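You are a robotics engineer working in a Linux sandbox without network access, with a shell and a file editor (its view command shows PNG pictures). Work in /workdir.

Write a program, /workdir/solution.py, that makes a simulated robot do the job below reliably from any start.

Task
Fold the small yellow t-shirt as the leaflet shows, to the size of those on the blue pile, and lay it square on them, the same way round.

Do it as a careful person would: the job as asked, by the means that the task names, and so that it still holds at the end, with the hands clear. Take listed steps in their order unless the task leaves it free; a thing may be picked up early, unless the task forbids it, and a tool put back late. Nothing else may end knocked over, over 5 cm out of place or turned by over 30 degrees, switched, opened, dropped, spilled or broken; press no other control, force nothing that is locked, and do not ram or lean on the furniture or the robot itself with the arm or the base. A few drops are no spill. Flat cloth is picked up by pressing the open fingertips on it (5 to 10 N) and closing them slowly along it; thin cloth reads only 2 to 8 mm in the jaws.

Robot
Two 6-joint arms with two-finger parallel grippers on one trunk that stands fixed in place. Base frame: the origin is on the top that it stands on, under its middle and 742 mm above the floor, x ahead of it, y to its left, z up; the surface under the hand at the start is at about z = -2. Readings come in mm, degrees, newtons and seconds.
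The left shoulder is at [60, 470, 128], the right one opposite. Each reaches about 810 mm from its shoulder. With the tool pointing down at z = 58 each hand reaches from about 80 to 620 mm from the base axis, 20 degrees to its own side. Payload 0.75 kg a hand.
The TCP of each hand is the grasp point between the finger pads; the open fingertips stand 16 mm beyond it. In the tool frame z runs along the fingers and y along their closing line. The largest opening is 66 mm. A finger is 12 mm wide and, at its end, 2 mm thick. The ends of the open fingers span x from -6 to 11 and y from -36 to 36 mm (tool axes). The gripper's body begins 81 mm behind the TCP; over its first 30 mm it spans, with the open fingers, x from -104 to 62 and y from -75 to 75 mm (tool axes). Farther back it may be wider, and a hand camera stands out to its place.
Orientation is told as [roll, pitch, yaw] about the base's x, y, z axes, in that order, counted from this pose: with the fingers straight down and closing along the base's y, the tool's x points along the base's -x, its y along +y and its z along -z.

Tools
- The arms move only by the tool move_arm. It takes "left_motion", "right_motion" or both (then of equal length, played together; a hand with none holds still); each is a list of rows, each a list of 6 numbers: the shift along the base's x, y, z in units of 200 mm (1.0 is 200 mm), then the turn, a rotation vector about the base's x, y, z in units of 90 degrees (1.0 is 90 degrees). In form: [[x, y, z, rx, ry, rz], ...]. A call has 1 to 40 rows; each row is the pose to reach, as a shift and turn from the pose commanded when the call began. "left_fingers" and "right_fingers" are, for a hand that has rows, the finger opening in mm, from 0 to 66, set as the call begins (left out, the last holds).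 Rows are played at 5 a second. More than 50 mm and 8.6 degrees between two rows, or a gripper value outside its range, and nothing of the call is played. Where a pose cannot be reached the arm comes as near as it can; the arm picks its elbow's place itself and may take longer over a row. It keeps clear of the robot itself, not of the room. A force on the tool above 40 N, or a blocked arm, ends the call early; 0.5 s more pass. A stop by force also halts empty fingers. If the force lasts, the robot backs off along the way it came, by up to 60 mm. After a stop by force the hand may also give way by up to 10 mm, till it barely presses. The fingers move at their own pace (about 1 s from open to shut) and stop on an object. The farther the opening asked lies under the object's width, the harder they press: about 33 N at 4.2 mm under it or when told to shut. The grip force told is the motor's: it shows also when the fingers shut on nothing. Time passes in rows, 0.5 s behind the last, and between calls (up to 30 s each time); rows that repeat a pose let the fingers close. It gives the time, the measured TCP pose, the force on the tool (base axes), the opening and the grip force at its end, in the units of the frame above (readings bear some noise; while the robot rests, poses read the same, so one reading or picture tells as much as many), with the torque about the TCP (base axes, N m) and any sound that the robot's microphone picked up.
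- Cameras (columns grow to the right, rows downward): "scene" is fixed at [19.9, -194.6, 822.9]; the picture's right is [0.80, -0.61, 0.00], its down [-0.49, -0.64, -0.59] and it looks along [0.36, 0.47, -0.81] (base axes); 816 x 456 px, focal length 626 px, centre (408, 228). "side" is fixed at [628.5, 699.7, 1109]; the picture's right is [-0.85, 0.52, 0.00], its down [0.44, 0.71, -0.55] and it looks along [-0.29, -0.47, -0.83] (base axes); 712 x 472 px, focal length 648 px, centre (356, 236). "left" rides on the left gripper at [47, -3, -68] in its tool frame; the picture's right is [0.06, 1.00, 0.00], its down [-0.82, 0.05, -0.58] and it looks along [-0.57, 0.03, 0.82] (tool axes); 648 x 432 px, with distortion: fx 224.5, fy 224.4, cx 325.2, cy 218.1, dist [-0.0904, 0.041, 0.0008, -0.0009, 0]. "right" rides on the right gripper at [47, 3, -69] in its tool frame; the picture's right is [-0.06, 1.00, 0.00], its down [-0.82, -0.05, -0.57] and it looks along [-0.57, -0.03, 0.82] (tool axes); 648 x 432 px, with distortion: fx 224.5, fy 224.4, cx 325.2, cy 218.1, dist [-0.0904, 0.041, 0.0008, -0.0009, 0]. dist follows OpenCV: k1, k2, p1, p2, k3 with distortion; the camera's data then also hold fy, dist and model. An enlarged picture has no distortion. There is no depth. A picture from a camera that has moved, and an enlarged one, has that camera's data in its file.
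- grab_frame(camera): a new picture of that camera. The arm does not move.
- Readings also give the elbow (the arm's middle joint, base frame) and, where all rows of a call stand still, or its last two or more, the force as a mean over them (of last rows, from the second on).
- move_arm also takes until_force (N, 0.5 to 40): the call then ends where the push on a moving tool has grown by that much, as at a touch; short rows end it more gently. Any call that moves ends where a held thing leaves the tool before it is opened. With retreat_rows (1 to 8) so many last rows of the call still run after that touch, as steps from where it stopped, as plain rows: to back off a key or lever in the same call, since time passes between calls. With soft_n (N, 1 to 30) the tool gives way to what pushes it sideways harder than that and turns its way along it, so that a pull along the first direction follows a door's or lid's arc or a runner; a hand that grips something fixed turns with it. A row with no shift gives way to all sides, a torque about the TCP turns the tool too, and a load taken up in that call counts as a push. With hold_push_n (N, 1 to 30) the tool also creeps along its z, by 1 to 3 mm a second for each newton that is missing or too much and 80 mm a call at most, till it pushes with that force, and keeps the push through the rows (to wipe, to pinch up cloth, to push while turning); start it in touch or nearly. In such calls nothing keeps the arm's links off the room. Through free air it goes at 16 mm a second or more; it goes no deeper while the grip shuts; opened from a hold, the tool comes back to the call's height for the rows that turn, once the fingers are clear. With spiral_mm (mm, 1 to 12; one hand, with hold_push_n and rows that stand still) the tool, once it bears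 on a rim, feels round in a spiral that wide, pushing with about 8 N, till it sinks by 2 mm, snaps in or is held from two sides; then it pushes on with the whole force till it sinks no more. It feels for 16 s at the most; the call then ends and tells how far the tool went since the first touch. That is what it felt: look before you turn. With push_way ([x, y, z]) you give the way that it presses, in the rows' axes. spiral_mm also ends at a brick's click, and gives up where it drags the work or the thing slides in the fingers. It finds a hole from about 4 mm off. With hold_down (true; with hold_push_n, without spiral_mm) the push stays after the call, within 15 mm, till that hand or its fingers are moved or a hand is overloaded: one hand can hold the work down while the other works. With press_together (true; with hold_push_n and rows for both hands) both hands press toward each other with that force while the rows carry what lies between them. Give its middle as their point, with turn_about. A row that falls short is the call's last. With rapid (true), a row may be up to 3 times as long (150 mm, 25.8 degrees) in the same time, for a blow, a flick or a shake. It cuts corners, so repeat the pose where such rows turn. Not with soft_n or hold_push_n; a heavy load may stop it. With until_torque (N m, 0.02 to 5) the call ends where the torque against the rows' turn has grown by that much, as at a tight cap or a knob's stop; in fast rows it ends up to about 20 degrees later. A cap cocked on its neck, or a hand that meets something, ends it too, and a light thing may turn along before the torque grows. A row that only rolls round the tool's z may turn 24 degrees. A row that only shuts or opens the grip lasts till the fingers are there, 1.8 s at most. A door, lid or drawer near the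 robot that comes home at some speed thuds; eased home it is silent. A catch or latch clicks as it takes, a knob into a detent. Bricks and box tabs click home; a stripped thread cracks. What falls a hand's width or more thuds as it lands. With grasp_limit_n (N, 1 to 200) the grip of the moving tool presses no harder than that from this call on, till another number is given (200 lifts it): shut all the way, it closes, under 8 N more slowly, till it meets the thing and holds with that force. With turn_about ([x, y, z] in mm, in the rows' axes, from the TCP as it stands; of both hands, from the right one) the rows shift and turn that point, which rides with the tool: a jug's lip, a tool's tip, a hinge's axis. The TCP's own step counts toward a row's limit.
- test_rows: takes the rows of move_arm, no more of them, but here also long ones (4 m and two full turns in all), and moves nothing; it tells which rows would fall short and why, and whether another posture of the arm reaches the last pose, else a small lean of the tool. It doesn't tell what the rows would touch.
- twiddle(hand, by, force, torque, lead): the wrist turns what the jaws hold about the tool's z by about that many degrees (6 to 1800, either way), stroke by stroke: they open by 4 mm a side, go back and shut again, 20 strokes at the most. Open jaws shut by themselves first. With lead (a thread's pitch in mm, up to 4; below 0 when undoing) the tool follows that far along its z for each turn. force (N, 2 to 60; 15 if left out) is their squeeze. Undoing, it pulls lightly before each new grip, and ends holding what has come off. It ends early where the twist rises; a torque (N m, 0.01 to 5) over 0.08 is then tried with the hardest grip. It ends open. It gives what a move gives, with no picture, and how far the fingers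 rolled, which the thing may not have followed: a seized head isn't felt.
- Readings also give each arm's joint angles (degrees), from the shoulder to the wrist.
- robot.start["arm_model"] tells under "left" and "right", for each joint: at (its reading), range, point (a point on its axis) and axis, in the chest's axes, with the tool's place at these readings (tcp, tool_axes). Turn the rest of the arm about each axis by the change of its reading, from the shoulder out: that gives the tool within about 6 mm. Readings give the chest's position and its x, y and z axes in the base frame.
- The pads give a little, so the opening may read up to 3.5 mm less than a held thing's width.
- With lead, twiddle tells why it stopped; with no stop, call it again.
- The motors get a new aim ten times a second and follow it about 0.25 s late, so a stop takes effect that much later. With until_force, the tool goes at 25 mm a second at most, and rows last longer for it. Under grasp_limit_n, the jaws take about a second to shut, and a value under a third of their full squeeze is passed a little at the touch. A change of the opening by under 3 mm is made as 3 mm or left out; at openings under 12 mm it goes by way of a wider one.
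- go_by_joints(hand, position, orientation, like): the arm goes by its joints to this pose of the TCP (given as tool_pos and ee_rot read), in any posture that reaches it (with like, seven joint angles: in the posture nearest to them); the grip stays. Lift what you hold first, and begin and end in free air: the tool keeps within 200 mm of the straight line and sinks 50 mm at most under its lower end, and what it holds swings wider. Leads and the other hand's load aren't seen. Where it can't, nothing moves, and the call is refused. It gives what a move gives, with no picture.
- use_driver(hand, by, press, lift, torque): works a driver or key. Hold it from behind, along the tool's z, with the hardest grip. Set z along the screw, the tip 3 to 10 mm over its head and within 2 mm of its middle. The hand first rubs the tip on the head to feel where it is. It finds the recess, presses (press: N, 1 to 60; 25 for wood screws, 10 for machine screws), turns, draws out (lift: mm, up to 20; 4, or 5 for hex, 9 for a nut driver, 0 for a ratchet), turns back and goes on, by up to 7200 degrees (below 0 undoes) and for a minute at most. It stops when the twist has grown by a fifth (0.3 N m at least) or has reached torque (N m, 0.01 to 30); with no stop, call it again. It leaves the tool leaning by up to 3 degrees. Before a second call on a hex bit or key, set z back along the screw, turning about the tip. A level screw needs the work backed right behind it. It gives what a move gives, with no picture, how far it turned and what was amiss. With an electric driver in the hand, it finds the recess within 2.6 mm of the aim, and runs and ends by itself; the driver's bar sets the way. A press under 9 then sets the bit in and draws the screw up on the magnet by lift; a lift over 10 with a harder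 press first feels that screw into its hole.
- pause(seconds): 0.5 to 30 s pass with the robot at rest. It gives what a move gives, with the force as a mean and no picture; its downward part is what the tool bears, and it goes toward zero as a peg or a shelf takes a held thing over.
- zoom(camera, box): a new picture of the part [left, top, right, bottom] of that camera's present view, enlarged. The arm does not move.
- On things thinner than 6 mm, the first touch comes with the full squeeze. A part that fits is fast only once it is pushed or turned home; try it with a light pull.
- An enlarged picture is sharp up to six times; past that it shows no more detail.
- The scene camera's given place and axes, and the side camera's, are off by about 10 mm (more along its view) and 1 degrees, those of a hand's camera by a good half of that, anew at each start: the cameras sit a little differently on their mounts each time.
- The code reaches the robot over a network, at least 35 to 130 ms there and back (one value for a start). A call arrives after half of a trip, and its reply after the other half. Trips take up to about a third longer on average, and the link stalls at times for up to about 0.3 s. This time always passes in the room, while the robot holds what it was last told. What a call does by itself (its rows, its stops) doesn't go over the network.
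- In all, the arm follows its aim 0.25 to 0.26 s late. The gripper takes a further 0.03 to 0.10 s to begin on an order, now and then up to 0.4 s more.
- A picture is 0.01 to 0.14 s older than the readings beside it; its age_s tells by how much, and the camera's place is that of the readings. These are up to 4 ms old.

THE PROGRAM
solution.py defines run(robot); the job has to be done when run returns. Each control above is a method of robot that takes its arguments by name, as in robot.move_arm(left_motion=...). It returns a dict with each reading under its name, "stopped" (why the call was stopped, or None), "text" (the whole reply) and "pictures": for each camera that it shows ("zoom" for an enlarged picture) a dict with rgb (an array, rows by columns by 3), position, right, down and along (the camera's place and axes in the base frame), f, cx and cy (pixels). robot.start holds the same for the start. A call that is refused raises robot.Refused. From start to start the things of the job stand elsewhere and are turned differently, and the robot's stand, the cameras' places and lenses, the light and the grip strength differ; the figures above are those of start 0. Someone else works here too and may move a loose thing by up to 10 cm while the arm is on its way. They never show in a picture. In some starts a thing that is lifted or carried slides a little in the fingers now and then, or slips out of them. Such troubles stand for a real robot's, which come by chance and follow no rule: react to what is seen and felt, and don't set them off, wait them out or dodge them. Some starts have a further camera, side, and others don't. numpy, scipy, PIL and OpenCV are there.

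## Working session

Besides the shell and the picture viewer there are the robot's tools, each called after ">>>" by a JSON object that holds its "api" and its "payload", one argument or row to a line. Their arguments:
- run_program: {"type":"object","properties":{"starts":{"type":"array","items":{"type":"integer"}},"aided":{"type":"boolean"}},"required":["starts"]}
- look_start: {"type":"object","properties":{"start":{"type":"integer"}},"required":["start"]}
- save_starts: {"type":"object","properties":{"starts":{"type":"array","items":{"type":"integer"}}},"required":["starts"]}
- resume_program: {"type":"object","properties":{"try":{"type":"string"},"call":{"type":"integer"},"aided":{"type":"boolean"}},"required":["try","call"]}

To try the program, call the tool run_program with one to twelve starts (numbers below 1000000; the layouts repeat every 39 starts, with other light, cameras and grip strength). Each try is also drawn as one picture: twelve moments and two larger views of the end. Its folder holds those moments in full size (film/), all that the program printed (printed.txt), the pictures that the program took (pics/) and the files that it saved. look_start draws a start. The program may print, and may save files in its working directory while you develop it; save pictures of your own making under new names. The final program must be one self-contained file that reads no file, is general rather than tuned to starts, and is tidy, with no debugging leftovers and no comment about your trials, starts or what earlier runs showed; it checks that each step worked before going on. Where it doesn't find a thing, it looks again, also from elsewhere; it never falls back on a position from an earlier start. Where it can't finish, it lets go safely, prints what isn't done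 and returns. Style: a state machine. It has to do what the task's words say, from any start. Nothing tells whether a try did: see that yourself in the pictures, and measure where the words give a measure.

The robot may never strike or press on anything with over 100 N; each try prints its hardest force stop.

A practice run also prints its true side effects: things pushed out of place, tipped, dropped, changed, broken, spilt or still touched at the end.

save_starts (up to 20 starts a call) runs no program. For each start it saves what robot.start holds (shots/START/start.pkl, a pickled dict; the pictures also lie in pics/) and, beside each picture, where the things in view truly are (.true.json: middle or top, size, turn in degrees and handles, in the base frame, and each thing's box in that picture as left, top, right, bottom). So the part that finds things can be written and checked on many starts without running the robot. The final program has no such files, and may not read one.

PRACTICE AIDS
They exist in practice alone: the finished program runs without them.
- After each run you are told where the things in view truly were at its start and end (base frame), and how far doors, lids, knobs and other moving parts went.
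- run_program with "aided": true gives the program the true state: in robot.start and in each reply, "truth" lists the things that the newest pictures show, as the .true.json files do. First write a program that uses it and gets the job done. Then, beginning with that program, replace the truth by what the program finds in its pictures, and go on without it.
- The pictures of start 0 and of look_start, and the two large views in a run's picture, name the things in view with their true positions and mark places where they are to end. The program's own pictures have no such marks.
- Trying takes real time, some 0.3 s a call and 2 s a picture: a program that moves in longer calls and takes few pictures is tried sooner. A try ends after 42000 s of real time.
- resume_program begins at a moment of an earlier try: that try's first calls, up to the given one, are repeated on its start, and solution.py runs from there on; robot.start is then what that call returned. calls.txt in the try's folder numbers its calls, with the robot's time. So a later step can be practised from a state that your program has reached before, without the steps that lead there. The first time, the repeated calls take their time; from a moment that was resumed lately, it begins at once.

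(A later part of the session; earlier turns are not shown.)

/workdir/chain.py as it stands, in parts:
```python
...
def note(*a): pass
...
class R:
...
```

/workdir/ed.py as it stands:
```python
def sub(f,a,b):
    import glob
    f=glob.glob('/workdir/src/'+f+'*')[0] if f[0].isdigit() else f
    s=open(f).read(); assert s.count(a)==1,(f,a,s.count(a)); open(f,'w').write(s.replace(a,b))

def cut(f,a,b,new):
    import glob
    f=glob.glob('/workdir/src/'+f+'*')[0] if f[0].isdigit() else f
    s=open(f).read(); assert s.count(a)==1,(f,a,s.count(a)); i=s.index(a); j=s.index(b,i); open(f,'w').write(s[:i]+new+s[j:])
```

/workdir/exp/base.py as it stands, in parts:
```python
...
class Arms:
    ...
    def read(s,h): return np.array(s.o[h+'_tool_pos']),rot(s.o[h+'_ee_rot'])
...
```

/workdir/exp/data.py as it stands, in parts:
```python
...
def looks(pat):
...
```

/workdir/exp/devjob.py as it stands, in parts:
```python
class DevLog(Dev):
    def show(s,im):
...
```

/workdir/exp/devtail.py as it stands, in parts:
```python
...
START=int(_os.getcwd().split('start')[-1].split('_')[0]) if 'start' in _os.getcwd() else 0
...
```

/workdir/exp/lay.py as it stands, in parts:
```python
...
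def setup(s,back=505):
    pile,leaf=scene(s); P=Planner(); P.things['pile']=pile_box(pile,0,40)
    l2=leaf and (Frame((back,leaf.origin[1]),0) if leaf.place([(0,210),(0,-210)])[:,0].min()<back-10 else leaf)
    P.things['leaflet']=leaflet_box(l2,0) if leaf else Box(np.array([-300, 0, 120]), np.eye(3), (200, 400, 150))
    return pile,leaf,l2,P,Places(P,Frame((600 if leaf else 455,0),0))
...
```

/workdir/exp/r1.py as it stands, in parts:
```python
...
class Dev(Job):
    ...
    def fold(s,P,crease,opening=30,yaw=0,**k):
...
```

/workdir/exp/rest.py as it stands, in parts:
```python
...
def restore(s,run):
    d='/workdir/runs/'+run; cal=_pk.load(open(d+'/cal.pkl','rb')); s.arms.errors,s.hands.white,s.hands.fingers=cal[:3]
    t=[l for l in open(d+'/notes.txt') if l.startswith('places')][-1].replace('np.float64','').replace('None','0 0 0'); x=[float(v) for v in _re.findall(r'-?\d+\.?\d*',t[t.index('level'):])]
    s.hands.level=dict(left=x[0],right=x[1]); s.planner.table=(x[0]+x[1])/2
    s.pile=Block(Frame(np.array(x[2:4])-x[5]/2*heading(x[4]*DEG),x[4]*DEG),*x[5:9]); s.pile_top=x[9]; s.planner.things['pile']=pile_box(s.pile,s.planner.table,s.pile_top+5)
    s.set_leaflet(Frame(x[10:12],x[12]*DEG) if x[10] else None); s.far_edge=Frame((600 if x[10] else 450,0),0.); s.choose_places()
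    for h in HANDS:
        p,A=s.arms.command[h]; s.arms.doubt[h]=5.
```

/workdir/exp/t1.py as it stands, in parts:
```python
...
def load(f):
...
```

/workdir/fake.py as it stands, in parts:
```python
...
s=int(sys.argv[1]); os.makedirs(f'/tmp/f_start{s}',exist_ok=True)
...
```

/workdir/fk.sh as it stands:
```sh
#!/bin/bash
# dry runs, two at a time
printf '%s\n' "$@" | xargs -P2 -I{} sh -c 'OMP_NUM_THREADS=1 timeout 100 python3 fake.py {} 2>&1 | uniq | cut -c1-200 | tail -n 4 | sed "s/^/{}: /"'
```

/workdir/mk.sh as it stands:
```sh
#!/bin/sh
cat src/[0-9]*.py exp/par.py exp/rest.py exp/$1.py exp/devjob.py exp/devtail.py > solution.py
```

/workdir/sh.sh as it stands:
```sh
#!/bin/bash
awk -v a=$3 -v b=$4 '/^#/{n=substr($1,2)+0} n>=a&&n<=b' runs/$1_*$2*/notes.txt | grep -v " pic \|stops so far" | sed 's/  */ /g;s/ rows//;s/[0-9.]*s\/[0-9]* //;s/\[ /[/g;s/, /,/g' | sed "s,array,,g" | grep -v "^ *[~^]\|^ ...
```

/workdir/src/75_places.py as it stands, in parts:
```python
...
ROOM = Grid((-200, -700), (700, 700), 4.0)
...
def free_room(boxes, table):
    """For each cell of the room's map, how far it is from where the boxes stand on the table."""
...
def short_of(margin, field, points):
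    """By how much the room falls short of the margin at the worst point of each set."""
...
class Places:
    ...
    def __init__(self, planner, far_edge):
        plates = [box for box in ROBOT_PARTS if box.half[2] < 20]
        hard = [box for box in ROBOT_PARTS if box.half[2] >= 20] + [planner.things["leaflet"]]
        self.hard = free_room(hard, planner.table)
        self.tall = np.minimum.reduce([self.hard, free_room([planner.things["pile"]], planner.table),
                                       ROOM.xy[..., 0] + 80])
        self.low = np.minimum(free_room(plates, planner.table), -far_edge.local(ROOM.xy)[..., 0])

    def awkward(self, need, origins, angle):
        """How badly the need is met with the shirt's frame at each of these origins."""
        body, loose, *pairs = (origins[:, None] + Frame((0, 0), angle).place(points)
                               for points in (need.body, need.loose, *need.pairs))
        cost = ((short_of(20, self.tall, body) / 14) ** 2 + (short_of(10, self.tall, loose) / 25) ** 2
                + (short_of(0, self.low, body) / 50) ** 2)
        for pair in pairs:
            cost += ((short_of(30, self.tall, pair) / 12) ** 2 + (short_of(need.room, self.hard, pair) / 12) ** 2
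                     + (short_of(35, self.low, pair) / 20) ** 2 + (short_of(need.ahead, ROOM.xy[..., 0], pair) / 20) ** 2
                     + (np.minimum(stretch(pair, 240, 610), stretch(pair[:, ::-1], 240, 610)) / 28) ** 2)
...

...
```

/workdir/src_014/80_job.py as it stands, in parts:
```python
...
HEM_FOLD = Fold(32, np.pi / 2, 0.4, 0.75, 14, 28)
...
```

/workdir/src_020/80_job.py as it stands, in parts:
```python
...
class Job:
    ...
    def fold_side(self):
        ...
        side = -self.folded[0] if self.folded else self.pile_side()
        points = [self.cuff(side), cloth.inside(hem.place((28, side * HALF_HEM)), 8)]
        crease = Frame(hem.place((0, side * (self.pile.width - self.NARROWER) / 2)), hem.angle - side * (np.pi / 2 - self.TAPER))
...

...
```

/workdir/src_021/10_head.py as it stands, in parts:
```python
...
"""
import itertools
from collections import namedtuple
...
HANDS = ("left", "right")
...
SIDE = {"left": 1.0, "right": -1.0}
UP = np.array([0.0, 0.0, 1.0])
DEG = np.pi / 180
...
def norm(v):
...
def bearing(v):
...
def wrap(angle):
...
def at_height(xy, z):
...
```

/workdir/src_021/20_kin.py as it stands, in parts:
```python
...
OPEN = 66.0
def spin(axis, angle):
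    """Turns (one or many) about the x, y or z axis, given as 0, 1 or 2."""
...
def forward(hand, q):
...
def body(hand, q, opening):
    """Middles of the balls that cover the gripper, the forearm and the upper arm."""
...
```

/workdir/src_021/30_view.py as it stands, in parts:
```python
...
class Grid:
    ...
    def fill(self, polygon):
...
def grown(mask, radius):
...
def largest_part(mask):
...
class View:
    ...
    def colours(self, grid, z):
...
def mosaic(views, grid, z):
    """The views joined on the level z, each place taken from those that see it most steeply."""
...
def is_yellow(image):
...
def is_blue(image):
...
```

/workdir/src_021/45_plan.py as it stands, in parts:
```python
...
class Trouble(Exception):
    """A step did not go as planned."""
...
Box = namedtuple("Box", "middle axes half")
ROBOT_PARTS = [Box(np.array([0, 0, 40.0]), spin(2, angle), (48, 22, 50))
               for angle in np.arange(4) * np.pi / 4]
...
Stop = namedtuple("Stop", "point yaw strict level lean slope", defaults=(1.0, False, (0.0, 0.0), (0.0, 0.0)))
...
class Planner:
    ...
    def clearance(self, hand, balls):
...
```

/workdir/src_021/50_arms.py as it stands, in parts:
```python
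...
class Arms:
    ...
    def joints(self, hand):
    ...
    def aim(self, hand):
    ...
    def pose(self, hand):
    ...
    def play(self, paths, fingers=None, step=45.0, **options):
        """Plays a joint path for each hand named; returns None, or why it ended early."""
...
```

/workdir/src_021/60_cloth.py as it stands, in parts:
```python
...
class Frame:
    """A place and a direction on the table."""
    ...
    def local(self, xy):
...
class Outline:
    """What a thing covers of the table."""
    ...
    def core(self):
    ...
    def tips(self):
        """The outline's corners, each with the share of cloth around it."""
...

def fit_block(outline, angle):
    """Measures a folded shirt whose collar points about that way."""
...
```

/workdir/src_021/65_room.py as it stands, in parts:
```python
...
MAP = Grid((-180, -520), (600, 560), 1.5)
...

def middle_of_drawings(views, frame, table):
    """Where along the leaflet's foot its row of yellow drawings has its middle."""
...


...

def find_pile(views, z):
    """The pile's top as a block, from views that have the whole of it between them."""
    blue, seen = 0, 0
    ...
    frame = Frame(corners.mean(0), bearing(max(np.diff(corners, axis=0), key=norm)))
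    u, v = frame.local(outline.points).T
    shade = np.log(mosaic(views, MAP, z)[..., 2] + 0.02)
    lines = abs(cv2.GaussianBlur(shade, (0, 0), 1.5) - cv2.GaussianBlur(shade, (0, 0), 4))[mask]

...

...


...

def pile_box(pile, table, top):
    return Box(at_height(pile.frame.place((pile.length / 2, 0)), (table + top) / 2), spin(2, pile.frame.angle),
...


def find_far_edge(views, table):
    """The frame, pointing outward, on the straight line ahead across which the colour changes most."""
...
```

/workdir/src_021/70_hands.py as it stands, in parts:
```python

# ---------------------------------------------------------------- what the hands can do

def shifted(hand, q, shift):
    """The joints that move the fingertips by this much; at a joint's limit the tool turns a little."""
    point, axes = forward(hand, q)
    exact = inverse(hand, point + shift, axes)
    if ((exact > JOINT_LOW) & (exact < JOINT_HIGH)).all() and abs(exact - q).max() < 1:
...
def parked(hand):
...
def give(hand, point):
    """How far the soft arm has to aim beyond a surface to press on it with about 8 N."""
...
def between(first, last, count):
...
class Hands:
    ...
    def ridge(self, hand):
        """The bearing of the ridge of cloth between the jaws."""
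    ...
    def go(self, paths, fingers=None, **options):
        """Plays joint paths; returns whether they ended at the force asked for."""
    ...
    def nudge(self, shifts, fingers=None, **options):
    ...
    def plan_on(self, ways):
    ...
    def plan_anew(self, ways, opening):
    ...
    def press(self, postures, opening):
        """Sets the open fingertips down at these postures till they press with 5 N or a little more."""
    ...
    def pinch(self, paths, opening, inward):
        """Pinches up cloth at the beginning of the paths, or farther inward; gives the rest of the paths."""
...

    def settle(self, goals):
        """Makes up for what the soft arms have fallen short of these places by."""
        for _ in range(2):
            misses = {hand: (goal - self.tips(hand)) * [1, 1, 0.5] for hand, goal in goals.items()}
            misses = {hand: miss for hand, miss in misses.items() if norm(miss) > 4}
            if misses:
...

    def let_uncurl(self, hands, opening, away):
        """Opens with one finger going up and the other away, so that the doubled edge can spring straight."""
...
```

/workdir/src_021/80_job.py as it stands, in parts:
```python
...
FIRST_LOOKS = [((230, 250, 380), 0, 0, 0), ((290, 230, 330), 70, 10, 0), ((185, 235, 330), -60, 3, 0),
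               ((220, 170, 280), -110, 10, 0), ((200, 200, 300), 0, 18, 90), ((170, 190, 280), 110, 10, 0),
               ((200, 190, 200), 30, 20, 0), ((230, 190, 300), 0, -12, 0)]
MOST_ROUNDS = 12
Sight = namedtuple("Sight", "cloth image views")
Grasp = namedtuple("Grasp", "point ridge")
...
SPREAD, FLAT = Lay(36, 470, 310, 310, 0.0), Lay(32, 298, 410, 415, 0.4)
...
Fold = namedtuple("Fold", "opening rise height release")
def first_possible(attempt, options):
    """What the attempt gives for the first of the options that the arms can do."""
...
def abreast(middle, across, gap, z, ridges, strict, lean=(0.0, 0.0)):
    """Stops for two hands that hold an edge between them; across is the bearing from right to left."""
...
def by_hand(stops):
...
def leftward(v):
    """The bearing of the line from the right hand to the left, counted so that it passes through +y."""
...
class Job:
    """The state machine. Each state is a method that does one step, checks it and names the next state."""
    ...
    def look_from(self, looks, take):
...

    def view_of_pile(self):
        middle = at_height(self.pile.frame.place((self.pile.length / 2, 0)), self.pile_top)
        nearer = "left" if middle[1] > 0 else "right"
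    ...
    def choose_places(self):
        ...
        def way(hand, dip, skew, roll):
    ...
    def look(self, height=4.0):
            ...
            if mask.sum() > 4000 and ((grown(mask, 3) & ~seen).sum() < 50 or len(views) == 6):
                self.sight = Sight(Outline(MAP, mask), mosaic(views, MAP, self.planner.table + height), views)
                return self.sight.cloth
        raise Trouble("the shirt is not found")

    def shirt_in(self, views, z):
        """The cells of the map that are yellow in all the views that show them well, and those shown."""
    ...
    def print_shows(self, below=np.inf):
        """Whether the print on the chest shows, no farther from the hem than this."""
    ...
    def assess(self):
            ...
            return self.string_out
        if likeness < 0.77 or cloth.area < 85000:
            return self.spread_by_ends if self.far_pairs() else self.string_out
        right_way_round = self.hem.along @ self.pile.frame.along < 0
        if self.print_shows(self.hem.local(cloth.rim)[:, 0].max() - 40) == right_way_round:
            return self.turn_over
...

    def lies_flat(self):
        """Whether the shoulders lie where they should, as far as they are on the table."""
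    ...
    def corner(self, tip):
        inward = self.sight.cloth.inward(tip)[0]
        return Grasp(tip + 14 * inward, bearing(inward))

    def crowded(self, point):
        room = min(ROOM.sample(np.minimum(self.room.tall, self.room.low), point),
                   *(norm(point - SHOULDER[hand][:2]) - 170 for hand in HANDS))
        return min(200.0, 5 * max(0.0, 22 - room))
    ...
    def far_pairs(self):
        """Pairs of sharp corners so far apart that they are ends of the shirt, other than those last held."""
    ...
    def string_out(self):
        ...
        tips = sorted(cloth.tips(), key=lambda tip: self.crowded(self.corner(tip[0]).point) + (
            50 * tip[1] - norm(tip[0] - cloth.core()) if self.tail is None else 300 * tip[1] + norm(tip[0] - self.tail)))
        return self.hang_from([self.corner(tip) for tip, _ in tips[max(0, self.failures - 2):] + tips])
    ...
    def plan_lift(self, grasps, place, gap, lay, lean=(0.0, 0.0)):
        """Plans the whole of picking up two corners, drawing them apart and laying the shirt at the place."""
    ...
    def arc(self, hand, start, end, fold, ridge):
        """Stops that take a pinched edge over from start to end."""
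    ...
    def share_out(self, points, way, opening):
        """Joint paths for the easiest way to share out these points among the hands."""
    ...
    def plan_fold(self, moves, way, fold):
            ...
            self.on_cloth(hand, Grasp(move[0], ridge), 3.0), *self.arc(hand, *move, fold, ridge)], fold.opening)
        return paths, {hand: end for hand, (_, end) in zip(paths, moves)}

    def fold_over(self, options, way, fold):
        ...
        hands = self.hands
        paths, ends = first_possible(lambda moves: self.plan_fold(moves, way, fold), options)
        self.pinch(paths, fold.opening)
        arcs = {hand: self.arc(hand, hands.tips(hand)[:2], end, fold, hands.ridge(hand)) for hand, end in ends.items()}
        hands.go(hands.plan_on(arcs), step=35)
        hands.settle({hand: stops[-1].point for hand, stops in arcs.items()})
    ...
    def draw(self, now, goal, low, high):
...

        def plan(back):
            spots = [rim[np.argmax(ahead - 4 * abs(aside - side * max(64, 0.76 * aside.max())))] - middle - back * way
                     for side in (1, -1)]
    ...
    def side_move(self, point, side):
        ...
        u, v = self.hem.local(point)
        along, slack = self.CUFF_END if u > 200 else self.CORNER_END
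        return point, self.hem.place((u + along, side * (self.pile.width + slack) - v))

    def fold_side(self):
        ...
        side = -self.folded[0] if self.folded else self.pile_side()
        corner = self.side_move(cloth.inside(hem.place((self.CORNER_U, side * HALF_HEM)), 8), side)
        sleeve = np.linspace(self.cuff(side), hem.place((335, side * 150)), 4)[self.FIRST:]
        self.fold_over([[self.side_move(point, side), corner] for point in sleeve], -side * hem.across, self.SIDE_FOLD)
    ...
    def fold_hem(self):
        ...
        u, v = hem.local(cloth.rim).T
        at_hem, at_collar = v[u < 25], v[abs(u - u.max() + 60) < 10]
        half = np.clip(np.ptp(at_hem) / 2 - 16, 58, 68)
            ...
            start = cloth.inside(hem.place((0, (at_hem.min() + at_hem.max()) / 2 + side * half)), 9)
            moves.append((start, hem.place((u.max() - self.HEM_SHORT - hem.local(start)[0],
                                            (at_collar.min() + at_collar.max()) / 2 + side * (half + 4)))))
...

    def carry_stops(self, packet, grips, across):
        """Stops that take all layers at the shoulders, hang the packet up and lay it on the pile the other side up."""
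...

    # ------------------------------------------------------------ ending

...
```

View /workdir/v/a.png

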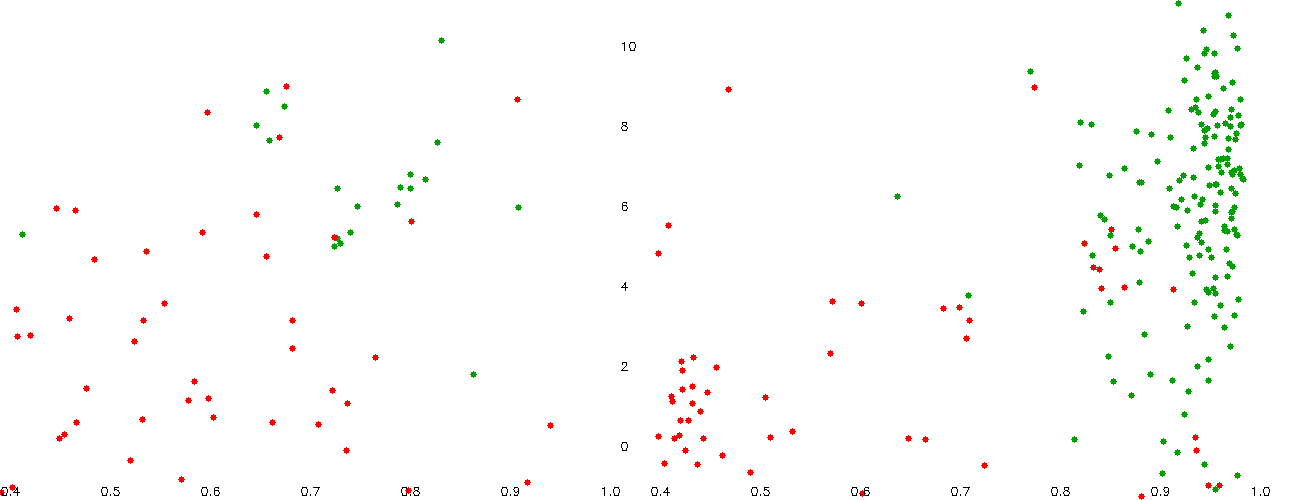

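```bash
cd /workdir && cat > exp/first.py <<'E'
import pickle
exec(open('dev.py').read()); D=pickle.load(open('exp/looks.pkl','rb')); R=[]; seen=set()
for key,own,m,g,step in D:
    if key[0] in seen: continue
    seen.add(key[0]); m=np.unpackbits(m)[:g.size].reshape(g.shape)>0; c=Outline(MAP,m)
    if c.area>36000: continue
    R.append((key,[(norm(t-own[3,:2])<30,s,norm(t-c.core())) for t,s in c.tips()]))
print(len(R))
for w in (50,100,200,300,500,1000,5000): print(w,sum(min(T,key=lambda t:w*t[1]-t[2])[0] for k,T in R))
for k,T in R[-12:]: print(k,[(int(a),int(100*b),int(c)) for a,b,c in T])
E
python3 exp/first.py
```

```text
59
50 59
100 59
200 56
300 55
500 53
1000 50
5000 43
('runs/021_start1326', 40) [(0, 32, 109), (0, 32, 110), (0, 31, 115), (0, 33, 118), (0, 38, 110), (1, 31, 130), (0, 41, 108), (0, 41, 104)]
('runs/021_start1327', 52) [(0, 34, 106), (0, 42, 93), (0, 33, 116), (0, 38, 107), (1, 31, 127), (0, 41, 105)]
('runs/021_start1328', 44) [(0, 35, 115), (0, 37, 106), (1, 31, 126), (0, 39, 104), (0, 32, 106), (0, 36, 100)]
('runs/021_start1330', 54) [(0, 33, 106), (0, 39, 97), (0, 33, 116), (0, 37, 107), (1, 32, 125), (0, 39, 104)]
('runs/021_start1332', 42) [(0, 33, 108), (0, 42, 102), (0, 32, 117), (0, 38, 109), (1, 31, 129), (0, 40, 107), (0, 41, 103)]
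('runs/021_start1333', 53) [(0, 28, 111), (0, 41, 94), (0, 42, 99), (0, 32, 115), (0, 37, 108), (1, 31, 126), (0, 37, 104)]
('runs/021_start1337', 55) [(0, 34, 105), (0, 42, 93), (0, 27, 120), (0, 38, 105), (1, 32, 125), (0, 39, 103)]
('runs/021_start1338', 38) [(0, 32, 109), (0, 36, 103), (0, 35, 109), (0, 33, 117), (0, 37, 110), (1, 31, 128), (0, 41, 106), (0, 41, 101)]
('runs/021_start1342', 39) [(0, 37, 116), (0, 37, 110), (0, 38, 106), (0, 39, 112), (1, 33, 126), (0, 39, 107), (0, 32, 109), (0, 39, 102), (0, 42, 107)]
('runs/021_start1346', 54) [(0, 32, 110), (0, 35, 106), (0, 35, 108), (0, 33, 117), (0, 37, 111), (1, 32, 128), (0, 40, 106)]
('runs/021_start1347', 54) [(0, 33, 107), (0, 39, 104), (0, 33, 116), (0, 37, 107), (1, 32, 126), (0, 39, 105)]
('runs/021_start1350', 51) [(0, 31, 110), (0, 38, 98), (0, 41, 100), (0, 37, 105), (0, 32, 115), (0, 36, 110), (1, 32, 129), (0, 36, 106)]
```

```bash
cd /workdir && cat > replay.py <<'E'
# a job object in the state of a recorded look, with a kinematic fake robot:  j=at('021_start1326',70)
import sys; _b=sys.argv; sys.argv=sys.argv[:1]; exec(open('chain.py').read()); sys.argv=_b; _pk=pickle; exec(open('exp/rest.py').read())
class P2(Par):
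    def snap(s): pass
    def snap2(s): pass
    def look(s,*a): return s.sight.cloth
    def look_at_pile(s): pass
def see(j,run,n):
    im=np.float32(pickle.load(open(f'runs/{run}/o{n:03d}.pkl','rb'))[1]); m=grown(ndimage.binary_fill_holes(grown(largest_part(grown(is_yellow(im),-1)),7)),-6); j.sight=Sight(Outline(MAP,m),im,None)
def at(run,n):
    r=R(); j=r.job=P2(r); restore(j,run); j.arms.errors={h:0*e for h,e in j.arms.errors.items()}; j.arms.play({h:[parked(h)] for h in HANDS}); see(j,run,n); return j
E
python3 - <<'E'
exec(open('replay.py').read())
j=at('021_start1326',70); j.last_lay=SPREAD
print([(p.frame.origin,round(p.frame.angle/DEG),round(p.cost,1)) for p in j.places['spread'][:5]])
for p in j.far_pairs():
    try: j.plan_lift(p,j.places['spread'][0],420,SPREAD); r='ok'
    except NoWay as e: r=e
    print([(g.point,round(j.crowded(g.point))) for g in p.values()],r)
E
./sh.sh 021 1326 54 70
```

```text
[(array([168., 284.]), -15, np.float64(1.2)), (array([180., 284.]), -10, np.float64(3.3)), (array([168., 284.]), -20, np.float64(4.1)), (array([180., 284.]), -25, np.float64(9.3)), (array([192., 284.]), -5, np.float64(10.9))]
[(array([393.4, 397.6]), 0), (array([124.8,  60.4]), 0)] ok
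[(array([223.8, 504.9]), 122), (array([124.8,  60.4]), 0)] ok
[(array([223.8, 504.9]), 122), (array([442.9,  91. ]), 0)] ok
[(array([443.1, 302.7]), 0), (array([124.8,  60.4]), 0)] ok
[(array([223.8, 504.9]), 122), (array([368. ,  94.5]), 0)] ok
#54 10 l:[472 357 45] F[0.4 -0.2 1.2] w36.1/0 r:[66 97 37] F[0.5 1.1 1.8] w36.1/0 
#55 4 l:[477 354 2] F[1.4 0.2 2.2] w36.1/0 r:[67 98 -1] F[1.2 2.2 10.9] w35.6/0 
#56 1 l:[477 354 1] F[0.4 0. 6.2] w36.1/0 
#57 1 l:[476 355 1] F[0.4 -0.5 6.8] w4.4/5 r:[68 97 -1] F[0.8 2.5 8.6] w2.2/33 
#58 14 l:[543 401 369] F[-4.6 -0.8 -3.7] w4.4/5 r:[441 -1 350] F[-0.9 -1.3 -3.2] w2.2/32 
#59 3 l:[573 415 370] F[-4.6 0. -4.3] w4.4/5 r:[459 -29 359] F[-1.7 -2.1 -3.3] w2.2/33 
#60 11 l:[237 497 22] F[-2.1 -1.7 0. ] w4.4/5 r:[114 56 21] F[-0.6 0.9 1.7] w2.2/33 
#61 1 l:[240 496 17] F[-2.6 0. 0.5] w4.4/6 r:[114 56 10] F[-0.7 -4.5 0.9] w2.2/32 
#62 1 l:[243 495 13] F[-1.3 -1. 0. ] w4.4/5 r:[116 60 7] F[-2. -4.8 -0.6] w2.2/32 
#63 1 l:[243 495 13] F[-2.5 -0.9 0.7] w30.4/0 r:[116 61 7] F[-0.8 -4.5 0.3] w30.1/0 
#64 3 l:[247 494 73] F[0.1 0.5 -2.5] w30.4/0 r:[117 61 49] F[-0.1 0.1 -1.3] w30.1/0 
#65 12 l:[223 223 373] F[-1.7 1.6 -3.6] w66.0/0 r:[233 -150 356] F[-0.5 1.1 -2.7] w66.0/0 
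#68 3 l:[317 445 368] F[2.5 0.6 2.3] w66.0/0 r:[322 -377 365] F[2.5 1.3 2.4] w66.0/0 
 truth own [[363,182,0],[118,46,13],[458,88,2],[225,509,4]] neck [423.0,345.0,0.0] open 0.64 top 31.0 {}
ROUND 3 area 94965 like 0.6 len [437.3 183.5] print True -> spread_by_ends
```

```bash
cd /workdir && grep places runs/021_start1333/notes.txt | sed 's/np.float64//g;s/array//g' | cut -c1-150; python3 - <<'E'
exec(open('replay.py').read())
j=at('021_start1333',121)
print([(p.frame.origin,round(p.frame.angle/DEG),round(p.cost,1)) for p in j.places['spread'][:6]])
E
G=1 T=1 W=700 O=v/a.png python3 crop.py 021 5 370 1333/0-121
```

```text
places {'rope': (([252., 188.]), 165, (1.7)), 'spread': (([ 0., 56.]), -15, (10.1)), 'flat': (([324., 128.]), 180, (19.0))} level {'left': (-8.7818034
places {'rope': (([336.,  -4.]), 0, (0.0)), 'spread': (([144.,  44.]), 25, (0.6)), 'flat': (([456., 140.]), 180, (1.3))} level {'left': (-8.7818034191
places {'rope': (([336.,  -4.]), 0, (0.0)), 'spread': (([144., -64.]), 0, (1.7)), 'flat': (([456., 140.]), 180, (1.8))} level {'left': (-8.78180341913
[(array([120.,  32.]), 30, np.float64(5.1)), (array([132., 140.]), -15, np.float64(5.2)), (array([120.,  32.]), 35, np.float64(5.3)), (array([120.,  56.]), 25, np.float64(6.2)), (array([132.,  68.]), 15, np.float64(7.8)), (array([132.,  56.]), 20, np.float64(7.8))]
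```

View /workdir/v/a.png

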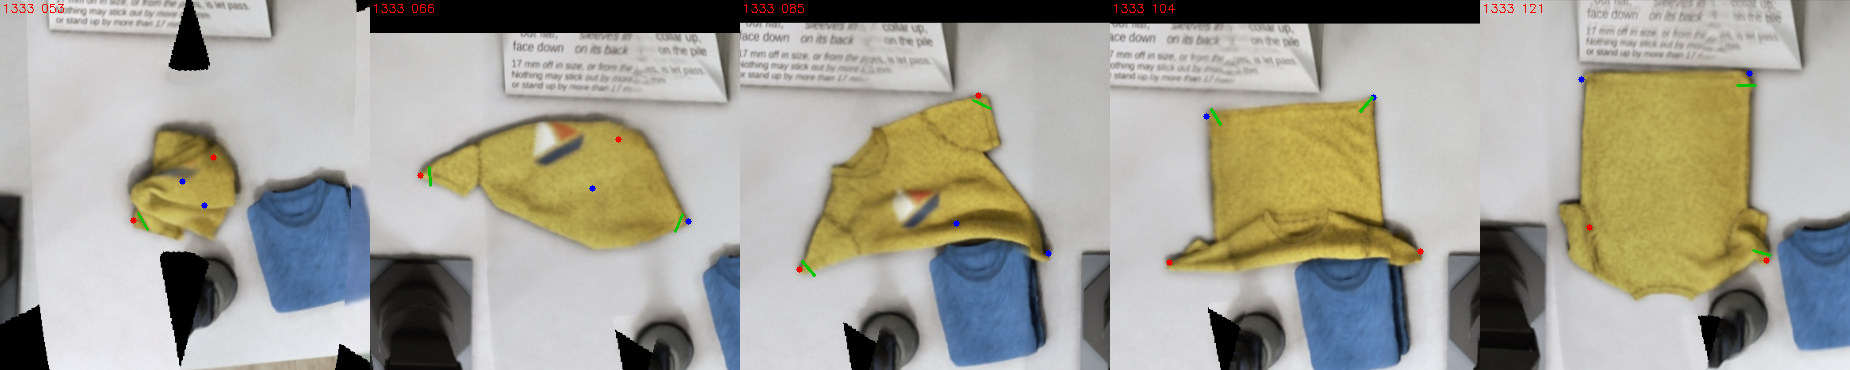

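```bash
cd /workdir && python3 - <<'E'
from ed import sub,cut
# --- room
cut('65','def pile_box','def find_far_edge','''def pile_under(view, pile, z):
    """Where the pile has got to under the shirt, from what still shows of its rim."""
    image, clear = view.colours(MAP, z)
    shirt = convex(largest_part(grown(is_yellow(image) & clear, -1)))
    rim = Outline(MAP, largest_part(grown(grown(shirt | is_blue(image) & clear, 3), -3))).rim[::3]
    shows = Outline(MAP, shirt).depth(rim) < -5

    def moved(x):
        return Frame(Frame(middle_of(pile) + x[:2], pile.frame.angle + x[2] / 100).place((-pile.length / 2, 0)),
                     pile.frame.angle + x[2] / 100)

    def misfit(x):
        u, v = moved(x).local(rim).T
        depth = np.minimum.reduce([u, pile.width / 2 - abs(v), pile.length - 0.35 * abs(abs(v) - 48) - u])
        return np.r_[np.where(shows, depth, np.maximum(depth, 0)), np.tile(x / 8, 200)]

    return pile._replace(frame=moved(least_squares(misfit, np.zeros(3), loss="soft_l1", f_scale=3).x))


def convex(mask):
    if not mask.any():
        raise Trouble("the shirt is not found")
    return MAP.fill(cv2.convexHull(np.float32(MAP.xy[mask]))[:, 0])


def pile_box(pile, top):
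    return Box(at_height(middle_of(pile), top - 50), spin(2, pile.frame.angle), (pile.length / 2 + 3, pile.width / 2 + 5, 50))


''')
sub('65','''def find_pile(views, z):
    """The pile's top as a block, from views that have the whole of it between them."""''','''def find_pile(views, z, before=None):
    """The pile's top as a block, from views that have the whole of it between them."""''')
sub('65','''    u, v = frame.local(outline.points).T
    shade''','''    if before:
        return fit_block(outline, frame.angle + np.pi * (frame.along @ before.frame.along < 0))
    u, v = frame.local(outline.points).T
    shade''')
sub('60','''def fit_block(''','''def middle_of(block):
    return block.frame.place((block.length / 2, 0))


def corners_of(block):
    return block.frame.place([(u, side * block.width / 2) for u in (0, block.length) for side in (1, -1)])


def fit_block(''')
# --- places
cut('75','        plates = [box','        self.low = ','''        plates = [box for box in ROBOT_PARTS if box.half[2] < 20]
        self.robot = np.minimum(free_room([box for box in ROBOT_PARTS if box.half[2] >= 20], planner.table),
                                ROOM.xy[..., 0] + 80)
        self.leaflet, self.pile = (free_room([planner.things[name]], planner.table) for name in ("leaflet", "pile"))
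        self.hard = np.minimum(self.robot, self.leaflet)
        self.tall = np.minimum(self.hard, self.pile)
''')
sub('75','''        cost = ((short_of(20, self.tall, body) / 14) ** 2 + (short_of(10, self.tall, loose) / 25) ** 2
''','''        cost = ((short_of(15, self.robot, body) / 14) ** 2 + (short_of(18, self.leaflet, body) / 14) ** 2
                + (short_of(20, self.pile, body) / 11) ** 2 + (short_of(10, self.tall, loose) / 25) ** 2
''')
# --- hands
cut('70','    def let_uncurl','    def middle','''    def jaws_toward(self, hand, way):
        jaws = self.arms.aim(hand)[1][:, 1]
        return np.sign(jaws[:2] @ way) * jaws

    def keep_one_finger(self, hands, opening, way):
        """Changes the opening and moves that way by half as much, so that one finger stays where it presses."""
        change = max(abs(opening - self.arms.opening(hand)) for hand in hands)
        self.go({hand: [shifted(hand, self.arms.joints(hand), share * change / 2 * self.jaws_toward(hand, way))
                        for share in between(0.25, 1, round(change / 20))] for hand in hands}, opening)

    def let_uncurl(self, hands, opening, away):
        """Opens with one finger going up and the other away, so that the doubled edge can spring straight."""
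        self.holding -= set(hands)
        self.nudge(dict.fromkeys(hands, 0), 16)
        paths = {}
        for hand in hands:
            now, jaws = self.arms.joints(hand), self.jaws_toward(hand, away)
            wanted = min(10, self.planner.clearance(hand, body(hand, now, opening)) - 1)
            for room in (1, 0.5, 0.25, 0):
                paths[hand] = [shifted(hand, now, at_height(room * (part * jaws[:2] + on * away), part * abs(jaws[2]) + rise))
                               for part, on, rise in np.multiply(UNCURLING, [opening, 1, 1])]
                if self.planner.clearance(hand, body(hand, np.array(paths[hand]), opening)).min() > wanted:
                    break
        if self.arms.play(paths, opening):
            self.nudge(dict.fromkeys(hands, 50 * UP))

''')
sub('70','''# ---------------------------------------------------------------- what the hands can do
''','''# ---------------------------------------------------------------- what the hands can do

# The way of a hand that lets a fold go: share of the opening along the jaws, way onward, and rise.
UNCURLING = [(0.25, 0, 2), (0.5, 0, 4), (0.5, 3, 6), (0.5, 20, 22), (0.5, 25, 55)]

''')
sub('70','''    def settle(self, goals):
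        """Makes up for what the soft arms have fallen short of these places by."""
        for _ in range(2):
            misses = {hand: (goal - self.tips(hand)) * [1, 1, 0.5] for hand, goal in goals.items()}
            misses = {hand: miss for hand, miss in misses.items() if norm(miss) > 4}''','''    def settle(self, goals, rounds=2):
        """Makes up for what the soft arms have fallen short of these places by."""
        for _ in range(rounds):
            misses = {hand: (goal - self.tips(hand)) * [1, 1, 0.6] for hand, goal in goals.items()}
            misses = {hand: miss for hand, miss in misses.items() if norm(miss) > 8 / rounds}''')
# --- job
cut('80','    def look_at_pile','    def view_of_pile','''    def set_pile(self, pile):
        self.pile, self.planner.things["pile"] = pile, pile_box(pile, self.pile_top + 5)

    def look_at_pile(self):
        for most_dent in (15, 15, 40):
            known = self.places and self.pile
            pile = (find_pile([self.view_of_pile()], self.pile_top, known)
                    or find_pile(self.look_from(FIRST_LOOKS[:4], self.hands.view), self.pile_top, known))
            if pile:
                moved = norm(middle_of(pile) - middle_of(self.pile))
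                self.set_pile(pile)
                if moved < 25 and pile.dent < most_dent:
                    return
        raise Trouble("the pile is not found")

    def watch_pile(self, views):
        """Chooses the places anew if these views show all of the pile, and somewhere else."""
        with contextlib.suppress(Trouble):
            pile = find_pile(views, self.pile_top, self.pile)
            whole = pile and max(abs(pile.length - self.pile.length), abs(pile.width - self.pile.width), pile.dent) < 18
            if whole and norm(middle_of(pile) - middle_of(self.pile)) > 20:
                self.set_pile(self.pile._replace(frame=pile.frame))
                self.choose_places()

''')
sub('10','import itertools','import contextlib\nimport itertools')
sub('80','at_height(self.pile.frame.place((self.pile.length / 2, 0)), self.pile_top)','at_height(middle_of(self.pile), self.pile_top)')
sub('80','''self.planner.table + height), views)
                return''','''self.planner.table + height), views)
                self.watch_pile(views)
                return''')
sub('80','''        if likeness < 0.77 or cloth.area < 85000:
''','''        if likeness < 0.77 or cloth.area < 85000:
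            if likeness > 0.62 and self.stitches_show() and self.steps[-3:].count(self.lay_by_hem) < 2:
                return self.lay_by_hem
''')
sub('80','''    def lies_flat(self):''','''    def stitches_show(self):
        """Whether a darker line runs inside the edge taken for the hem."""
        cloth = self.sight.cloth
        u, v = self.hem.local(cloth.points).T
        depth = np.where((u < 45) & (abs(v) < 120), cloth.field[cloth.mask], 0)
        green = self.sight.image[cloth.mask][:, 1]
        shade = np.log([np.median(np.r_[green[abs(depth - inset) < 1.5], 0] + 0.02) for inset in range(6, 28, 2)])
        return ((shade[:-6] + shade[6:]) / 2 - shade[3:-3]).max() > 0.04

    def lies_flat(self):''')
sub('80','''        return Grasp(tip + 14 * inward, bearing(inward))''','''        inset = min((14, 26, 38), key=lambda inset: self.crowded(tip + inset * inward) + 3 * inset)
        return Grasp(tip + inset * inward, bearing(inward))''')
sub('80','SHOULDER[hand][:2]) - 170 for','SHOULDER[hand][:2]) - 150 for')
sub('80','50 * tip[1] - norm(tip[0] - cloth.core())','-norm(tip[0] - cloth.core())')
sub('80','''        return paths, {hand: end for hand, (_, end) in zip(paths, moves)}''','''        return paths, dict(zip(paths, moves))''')
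cut('80','        paths, ends = first_possible','        hands.go(hands.plan_on(arcs)','''        paths, moves = first_possible(lambda moves: self.plan_fold(moves, way, fold), options)
        self.pinch(paths, fold.opening)
        arcs = {}
        for hand, (start, end) in moves.items():
            miss = hands.tips(hand)[:2] - start
            arcs[hand] = self.arc(hand, start + miss, end + miss - 2 * (miss @ way) * way, fold, hands.ridge(hand))
''')
sub('80','''        def plan(back):
            spots = [rim[np.argmax(ahead - 4''','''        track = np.stack([frame.place(rim - middle) for frame in frames], 1)
        ahead -= 8 * (short_of(35, self.room.low, track) + short_of(30, self.room.tall, track))

        def plan(back):
            spots = [rim[np.argmax(ahead - 4''')
sub('80','''        along, slack = self.CUFF_END if u > 200 else self.CORNER_END
''','''        along, slack = (10, 38 + max(0, abs(v) - 205) / 2) if u > 200 else (-4, 31)
''')
sub('80','hem.place((self.CORNER_U, side','hem.place((28, side')
sub('80',"4)[self.FIRST:]","4)")
sub('80','v[abs(u - u.max() + 60) < 10]','v[abs(u - 360) < 10]')
sub('80','u.max() - self.HEM_SHORT - hem','np.clip(u.max(), 424, 436) - self.HEM_SHORT - hem')
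cut('80','    def carry_stops','    # ------------------------------------------------------------ ending','''    # ------------------------------------------------------------ laying it on the pile

    def carry_stops(self, packet, held):
        """Stops that hang the packet up by these two places of its frame and lay it on the pile the other side up."""
        pile, top, frame = self.pile.frame, self.pile_top, packet.frame
        left = np.sign(frame.across[1])
        first, last = leftward(left * frame.across), leftward(-left * pile.across)
        (hang, off), (uneven, gap) = np.mean(held, 0), held[0] - held[1]
        gap, ridges, high, stops = max(122, abs(gap) - 3), dict.fromkeys(HANDS, 0.0), top + hang + 35, []
        for share in (0.15, 0.45, 0.75, 1):
            stops.append(abreast(frame.place((hang - 0.7 * hang * share ** 1.5, off)), first, gap, high * share,
                                 ridges, 2.0, (0.8 * share - 0.6) * frame.along))
        begin, end = frame.place((0.3 * hang, off)), pile.place((self.TOUCH, -off))
        for x in between([*begin, first], [*end, last], 5):
            clear_of_mast = np.sqrt(max(0, 1 - (x[1] / 210) ** 2)) * 150
            stops.append(abreast(np.array([max(x[0], clear_of_mast or x[0]), x[1]]), x[2], gap, high, ridges, 2.0,
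                                 -0.5 * pile.along))
        for share in np.linspace(0, 1, 8):
            u = self.TOUCH + (hang + self.BEYOND - self.TOUCH) * share
            z = top + hang - 5 - (hang - 5 - self.END) * share ** 1.25
            stops.append(abreast(pile.place((u, -off)), last, gap, z, ridges, 3.0, -0.6 * pile.along))
        for pair, lying in zip(stops, np.r_[np.zeros(9), np.linspace(0, 1, 8)]):
            for hand, stop in pair.items():
                stop.point[:] += (SIDE[hand] * uneven / 2 * at_height(lying * pile.along, 1 - lying)
                                  + (self.hands.level[hand] - self.planner.table) * UP)
        return by_hand(stops)

    def carry_to_pile(self):
        """Hangs the packet from all layers of its collar end, which keeps its folds shut, and lays it on the pile."""
        self.look_at_pile()
        hands, cloth = self.hands, self.look(10)
        packet = self.packet = fit_block(cloth, self.hem.angle)
        if not self.has_size(packet, 12, 22):
            raise Trouble("the folds did not give the pile's size")
        self.undone = "the shirt is not on the pile"
        frame, opening = packet.frame, np.clip(packet.length - 174, self.CARRY_OPENING, OPEN)
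        u, v = frame.local(cloth.rim).T

        def plan(across):
            held = np.array([(u[abs(v - place) < 8].max(initial=packet.length - 35) + 6 - opening, place)
                             for place in np.sign(frame.across[1]) * np.array(across)])
            grips = {hand: Stop(at_height(frame.place(place + (opening / 2, 0)), hands.level[hand] + 4),
                                frame.angle + np.pi / 2, 3.0, True, slope=-0.15 * frame.along)
                     for hand, place in zip(HANDS, held)}
            ways = self.carry_stops(packet, held)
            return hands.plan_anew({hand: [grips[hand]._replace(yaw=way[0].yaw), *way] for hand, way in ways.items()},
                                   opening)[0]

        paths = first_possible(plan, [(64, -64), (69, -69), (40, -70), (70, -40)])
        paths = hands.pinch(paths, opening, dict.fromkeys(HANDS, -frame.along))
        ways = self.carry_stops(packet, frame.local([
            hands.tips(hand) + opening / 2 * hands.jaws_toward(hand, -frame.along) for hand in HANDS]))
        for begin, end, step in ((0, 10, 45), (10, 17, 30)):
            hands.go({hand: [shifted(hand, q, stop.point - forward(hand, q)[0])
                             for q, stop in zip(path[begin:end], ways[hand][begin:])]
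                      for hand, path in paths.items()}, step=step)
            hands.settle({hand: way[end - 1].point for hand, way in ways.items()}, 3)
            self.snap()
        hands.let_uncurl(HANDS, OPEN, self.pile.frame.along)
        return self.check_pile

    def has_size(self, packet, longer, margin):
        return max(abs(packet.length - longer - self.pile.length), abs(packet.width - self.pile.width),
                   1.5 * packet.bulge) < margin

    def check_pile(self):
        """Measures the shirt on the pile and chooses what is still to be put right."""
        view, z = self.view_of_pile(), self.pile_top + 20
        self.sight = Sight(Outline(MAP, convex(self.shirt_in([view], z)[0])), mosaic([view], MAP, z), [view])
        self.set_pile(pile_under(view, self.pile, self.pile_top))
        packet = self.packet = fit_block(self.sight.cloth, self.pile.frame.angle)
        since = list(itertools.takewhile(lambda step: step != self.carry_to_pile, reversed(self.steps)))
        if not self.print_shows() or not self.has_size(packet, -10, 35):
            return self.take_off
        if self.uncurl not in since:
            return self.uncurl
        off = abs(self.pile.frame.local(corners_of(packet)) - self.pile.frame.local(corners_of(self.pile))).max()
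        if off > self.SQUARE and since.count(self.square_up) < 2:
            return self.square_up
        self.undone = None
        return self.finish

    def on_packet(self, local, slope):
        """A stop for pressing on the shirt on the pile with the jaws lengthwise."""
        frame = self.packet.frame
        return Stop(at_height(frame.place(local), self.pile_top + 12), frame.angle + np.pi / 2, 3.0, True,
                    slope=slope * frame.along)

    def uncurl(self):
        """Holds the chest down with one finger of each hand and strokes the collar end flat with the other."""
        hands, along = self.hands, self.packet.frame.along
        paths = first_possible(lambda across: self.share_out(
            across, lambda hand, v: [self.on_packet((self.packet.length - self.BEHIND, v), self.SLOPE)], 40), [(60, -60), (0,), (45,), (-45,)])
        hands.press({hand: path[0] for hand, path in paths.items()}, 12)
        hands.keep_one_finger(paths, OPEN, along)
        self.arms.play({hand: [shifted(hand, self.arms.joints(hand), at_height(on * along, rise))
                               for on, rise in self.LEAVE] for hand in paths})
        return self.check_pile

    def square_up(self):
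        """Takes the shirt by its folded end and draws that to the pile's end."""
        hands, frame = self.hands, self.packet.frame
        paths = first_possible(lambda across: self.share_out([across], lambda hand, v: [self.on_packet((12, v), 0.0)], 36),
                               (0, 30, -30, 55, -55))
        hands.press({hand: path[0] for hand, path in paths.items()}, 36)
        hands.keep_one_finger(paths, 0, frame.along)
        shift = self.pile.frame.place(((self.pile.length - self.packet.length) / 2, 0)) - frame.origin
        goals = {hand: hands.tips(hand) + at_height(shift, 14.0) for hand in paths}
        hands.nudge({hand: (give(hand, goal) + 16) * UP for hand, goal in goals.items()})
        hands.settle(goals, 4)
        hands.let_uncurl(paths, 40, -frame.along)
        return self.check_pile

    def take_off(self):
        """Lifts the shirt off the pile to fold it anew."""
        self.undone, self.tail = "the shirt is not folded neatly", None
        return self.string_out

''')
E
cat > exp/par.py <<'E'

class Par(Job):
    SIDE_FOLD=Fold(32,.5,18,50); HEM_FOLD=Fold(32,.6,30,50); CARRY_OPENING=52; TOUCH=-25; BEYOND=-2; END=25
    HEM_SHORT=62; SQUARE=7; BEHIND=58; SLOPE=.17; LEAVE=((0,15),(10,35),(15,70))
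    def snap2(s):
        note('  tools',*[(np.int_(100*s.arms.pose(h)[1][:,2]),np.int_(100*s.arms.pose(h)[1][:,1])) for h in HANDS]); [s.hands.view(h) for h in HANDS if s.HANDSNAP]
    HANDSNAP=False; HEM_INSET=11; HEM_SLANT=np.pi/4; HEM_LEAN=.4
    def snap(s):
        s.snap2(); s.robot.shirt(); note('  on pile',[np.int_([*s.pile.frame.local(s.hands.tips(h)),s.hands.tips(h)[2]-s.pile_top]) for h in HANDS])
    def blk(s,name,b,ref=None,*more):
        note('BLOCK',name,np.int_(b.frame.origin if ref is None else ref.local(b.frame.origin)),round(wrap(b.frame.angle-(ref.angle if ref else 0))/DEG,1),np.int_(b[1:]),*more)
    def profile(s,name,frame,us):
        u,v=frame.local(s.sight.cloth.rim).T
        note('NOTE',name,*[np.int_([f(v[abs(u-x)<6],initial=0) for x in us]) for f in (np.max,np.min)],np.int_([u.min(),u.max()]))
    def find_folded(s):
        try: return Job.find_folded(s)
        finally: s.profile('side %s'%np.int_(s.folded),s.hem,(10,60,130,200,270,330,380))
    def fold_hem(s):
        try: return Job.fold_hem(s)
        finally: hasattr(s,'strip') and s.blk('strip',s.strip)
    def make_way(s,*a):
        f=s.hem; r=Job.make_way(s,*a); g=s.hem
        if r: note('NOTE slide',np.int_(f.origin),round(f.angle/DEG),'to',np.int_(g.origin),round(g.angle/DEG))
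        return r
    def carry_to_pile(s):
        try: return Job.carry_to_pile(s)
        finally: hasattr(s,'packet') and s.blk('packet',s.packet)
    def look_at_pile(s):
        Job.look_at_pile(s); note('NOTE pile',*s.blue())
    def blue(s):
        return np.int_([*middle_of(s.pile),s.pile.frame.angle/DEG]),*[np.int_([*t['centre'][:2],t['yaw']+90]) for t in sorted(getattr(s.robot,'truth',[]),key=lambda t:-t['centre'][2]) if 'blue' in t['name']]
    def check_pile(s):
        try: n=Job.check_pile(s)
        finally: s.show(s.sight.image)
        s.blk('laid',s.packet,s.pile.frame,*s.blue(),[round(t['top_z']-s.pile_top) for t in s.robot.truth if 'yellow' in t['name']],n.__name__); return n
E
cat > exp/e12.py <<'E'
STARTS=[1366,1369,1371,1376,1377,1385,1370,1388,1395,1372,1367,1382]
class Dev(Par):
    def __init__(s,r):
        global MOST_ROUNDS; MOST_ROUNDS=8
        Par.__init__(s,r); k=STARTS.index(START) if START in STARTS else 0
        s.END=[22,42][k%2]; s.BEYOND=[-2,-7][k%2]; s.SLOPE=[.1,.22][(k//2)%2]; s.HEM_SHORT=[58,66,62][k%3]
        note('NOTE end',s.END,'slope',s.SLOPE,'short',s.HEM_SHORT)
    def take_off(s): return s.finish
    def recover(s,state,t):
        n=Par.recover(s,state,t)
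        if state.__name__ in('uncurl','square_up'): return s.check_pile
        return s.finish if state.__name__ in('check_pile','carry_to_pile') else None if state.__name__=='finish' else n
E
sed -i 's/pile_box(s.pile,s.planner.table,s.pile_top+5)/pile_box(s.pile,s.pile_top+5)/' exp/rest.py; sed -i 's/pile_box(pile,0,40)/pile_box(pile,40)/' exp/lay.py
./mk.sh e12 && ./fk.sh 1366 1370 1372 1367; for s in 1366 1370 1372 1367; do grep -v "^#\|^  " /tmp/f_start$s/notes.txt | cut -c1-170 | grep -v "^places\|NOTE side"; echo; done
```

```text
1370: 1370 5 time 238
1366: 1366 1 time 242
1367: 1367 2 time 196
1372: 1372 7 time 244
NOTE end 22 slope 0.1 short 58
NOTE pile [ 108 -245    3]
ROUND 1 area 32208 like 0.0 len None print None -> string_out
ROUND 2 area 34692 like 0.0 len None print None -> spread_by_ends
ROUND 3 area 104341 like 0.99 len [307.4 242.7] print False -> lay_by_hem
ROUND 4 area 138519 like 0.99 len [425.3 222.9] print False -> fold_side
NOTE slide [466 140] -174 to [490  -3] -174
NOTE slide [491  -4] -175 to [484   2] -180
NOTE slide [484   1] -180 to [508   1] -180
BLOCK strip [483   1] 180.0 [420 177   4   3]
NOTE pile [ 108 -245    4]
BLOCK packet [304   2] -179.9 [216 172   3   3]
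BLOCK laid [0 0] 0.3 [222 180   1   1] [ 107 -245    3] [] uncurl
BLOCK laid [ 0 -1] 0.4 [222 180   1   1] [ 106 -245    3] [] finish

NOTE end 22 slope 0.22 short 58
NOTE pile [  -4 -201  -11]
ROUND 1 area 32130 like 0.0 len None print None -> string_out
ROUND 2 area 34911 like 0.0 len None print None -> spread_by_ends
ROUND 3 area 104769 like 0.99 len [307.9 242.1] print False -> lay_by_hem
ROUND 4 area 139239 like 0.99 len [426.1 225. ] print False -> fold_side
NOTE slide [478  91] 180 to [494 -12] 180
NOTE slide [495 -12] 180 to [479 -12] 180
NOTE slide [479 -12] 180 to [511 -12] 180
BLOCK strip [478 -11] -180.0 [420 177   4   3]
NOTE pile [  -5 -201  -12]
BLOCK packet [307 -11] -179.8 [216 173   3   4]
BLOCK laid [-1  0] -0.0 [221 180   1   1] [  -5 -201  -12] [] uncurl
BLOCK laid [0 0] 0.0 [221 181   0   1] [  -5 -201  -12] [] finish

NOTE end 42 slope 0.1 short 58
NOTE pile [  89 -188   12]
ROUND 1 area 32438 like 0.0 len None print None -> string_out
ROUND 2 area 34731 like 0.0 len None print None -> spread_by_ends
ROUND 3 area 104940 like 0.99 len [307.9 243.7] print False -> lay_by_hem
ROUND 4 area 138251 like 1.0 len [425.1 222.7] print False -> fold_side
NOTE slide [442 199] -170 to [455 186] -155
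NOTE slide [456 186] -155 to [468 121] -165
NOTE slide [468 121] -165 to [508 137] -165
BLOCK strip [467 121] -165.1 [420 177   3   3]
NOTE pile [  89 -188   12]
BLOCK packet [311  85] -165.1 [214 173   2   2]
BLOCK laid [-1  0] -0.0 [222 181   1   1] [  89 -188   12] [] uncurl
BLOCK laid [ 0 -1] 0.3 [222 181   0   0] [  88 -187   12] [] finish

NOTE end 22 slope 0.22 short 66
NOTE pile [211 209 171]
ROUND 1 area 32519 like 0.0 len None print None -> string_out
ROUND 2 area 34060 like 0.0 len None print None -> spread_by_ends
ROUND 3 area 104739 like 1.0 len [309.4 241.5] print False -> lay_by_hem
ROUND 4 area 138494 like 1.0 len [425.2 225.5] print False -> fold_side
NOTE slide [ 47 -74] -10 to [ 61 -18] -15
NOTE slide [ 61 -19] -15 to [13 12] -15
BLOCK strip [ 61 -19] -15.0 [421 176   4   2]
NOTE pile [211 208 172]
BLOCK packet [210 -39] -15.1 [215 173   3   2]
BLOCK laid [0 0] -0.6 [221 181   1   1] [211 208 172] [] uncurl
BLOCK laid [0 0] -0.6 [221 181   1   2] [211 208 172] [] finish
```

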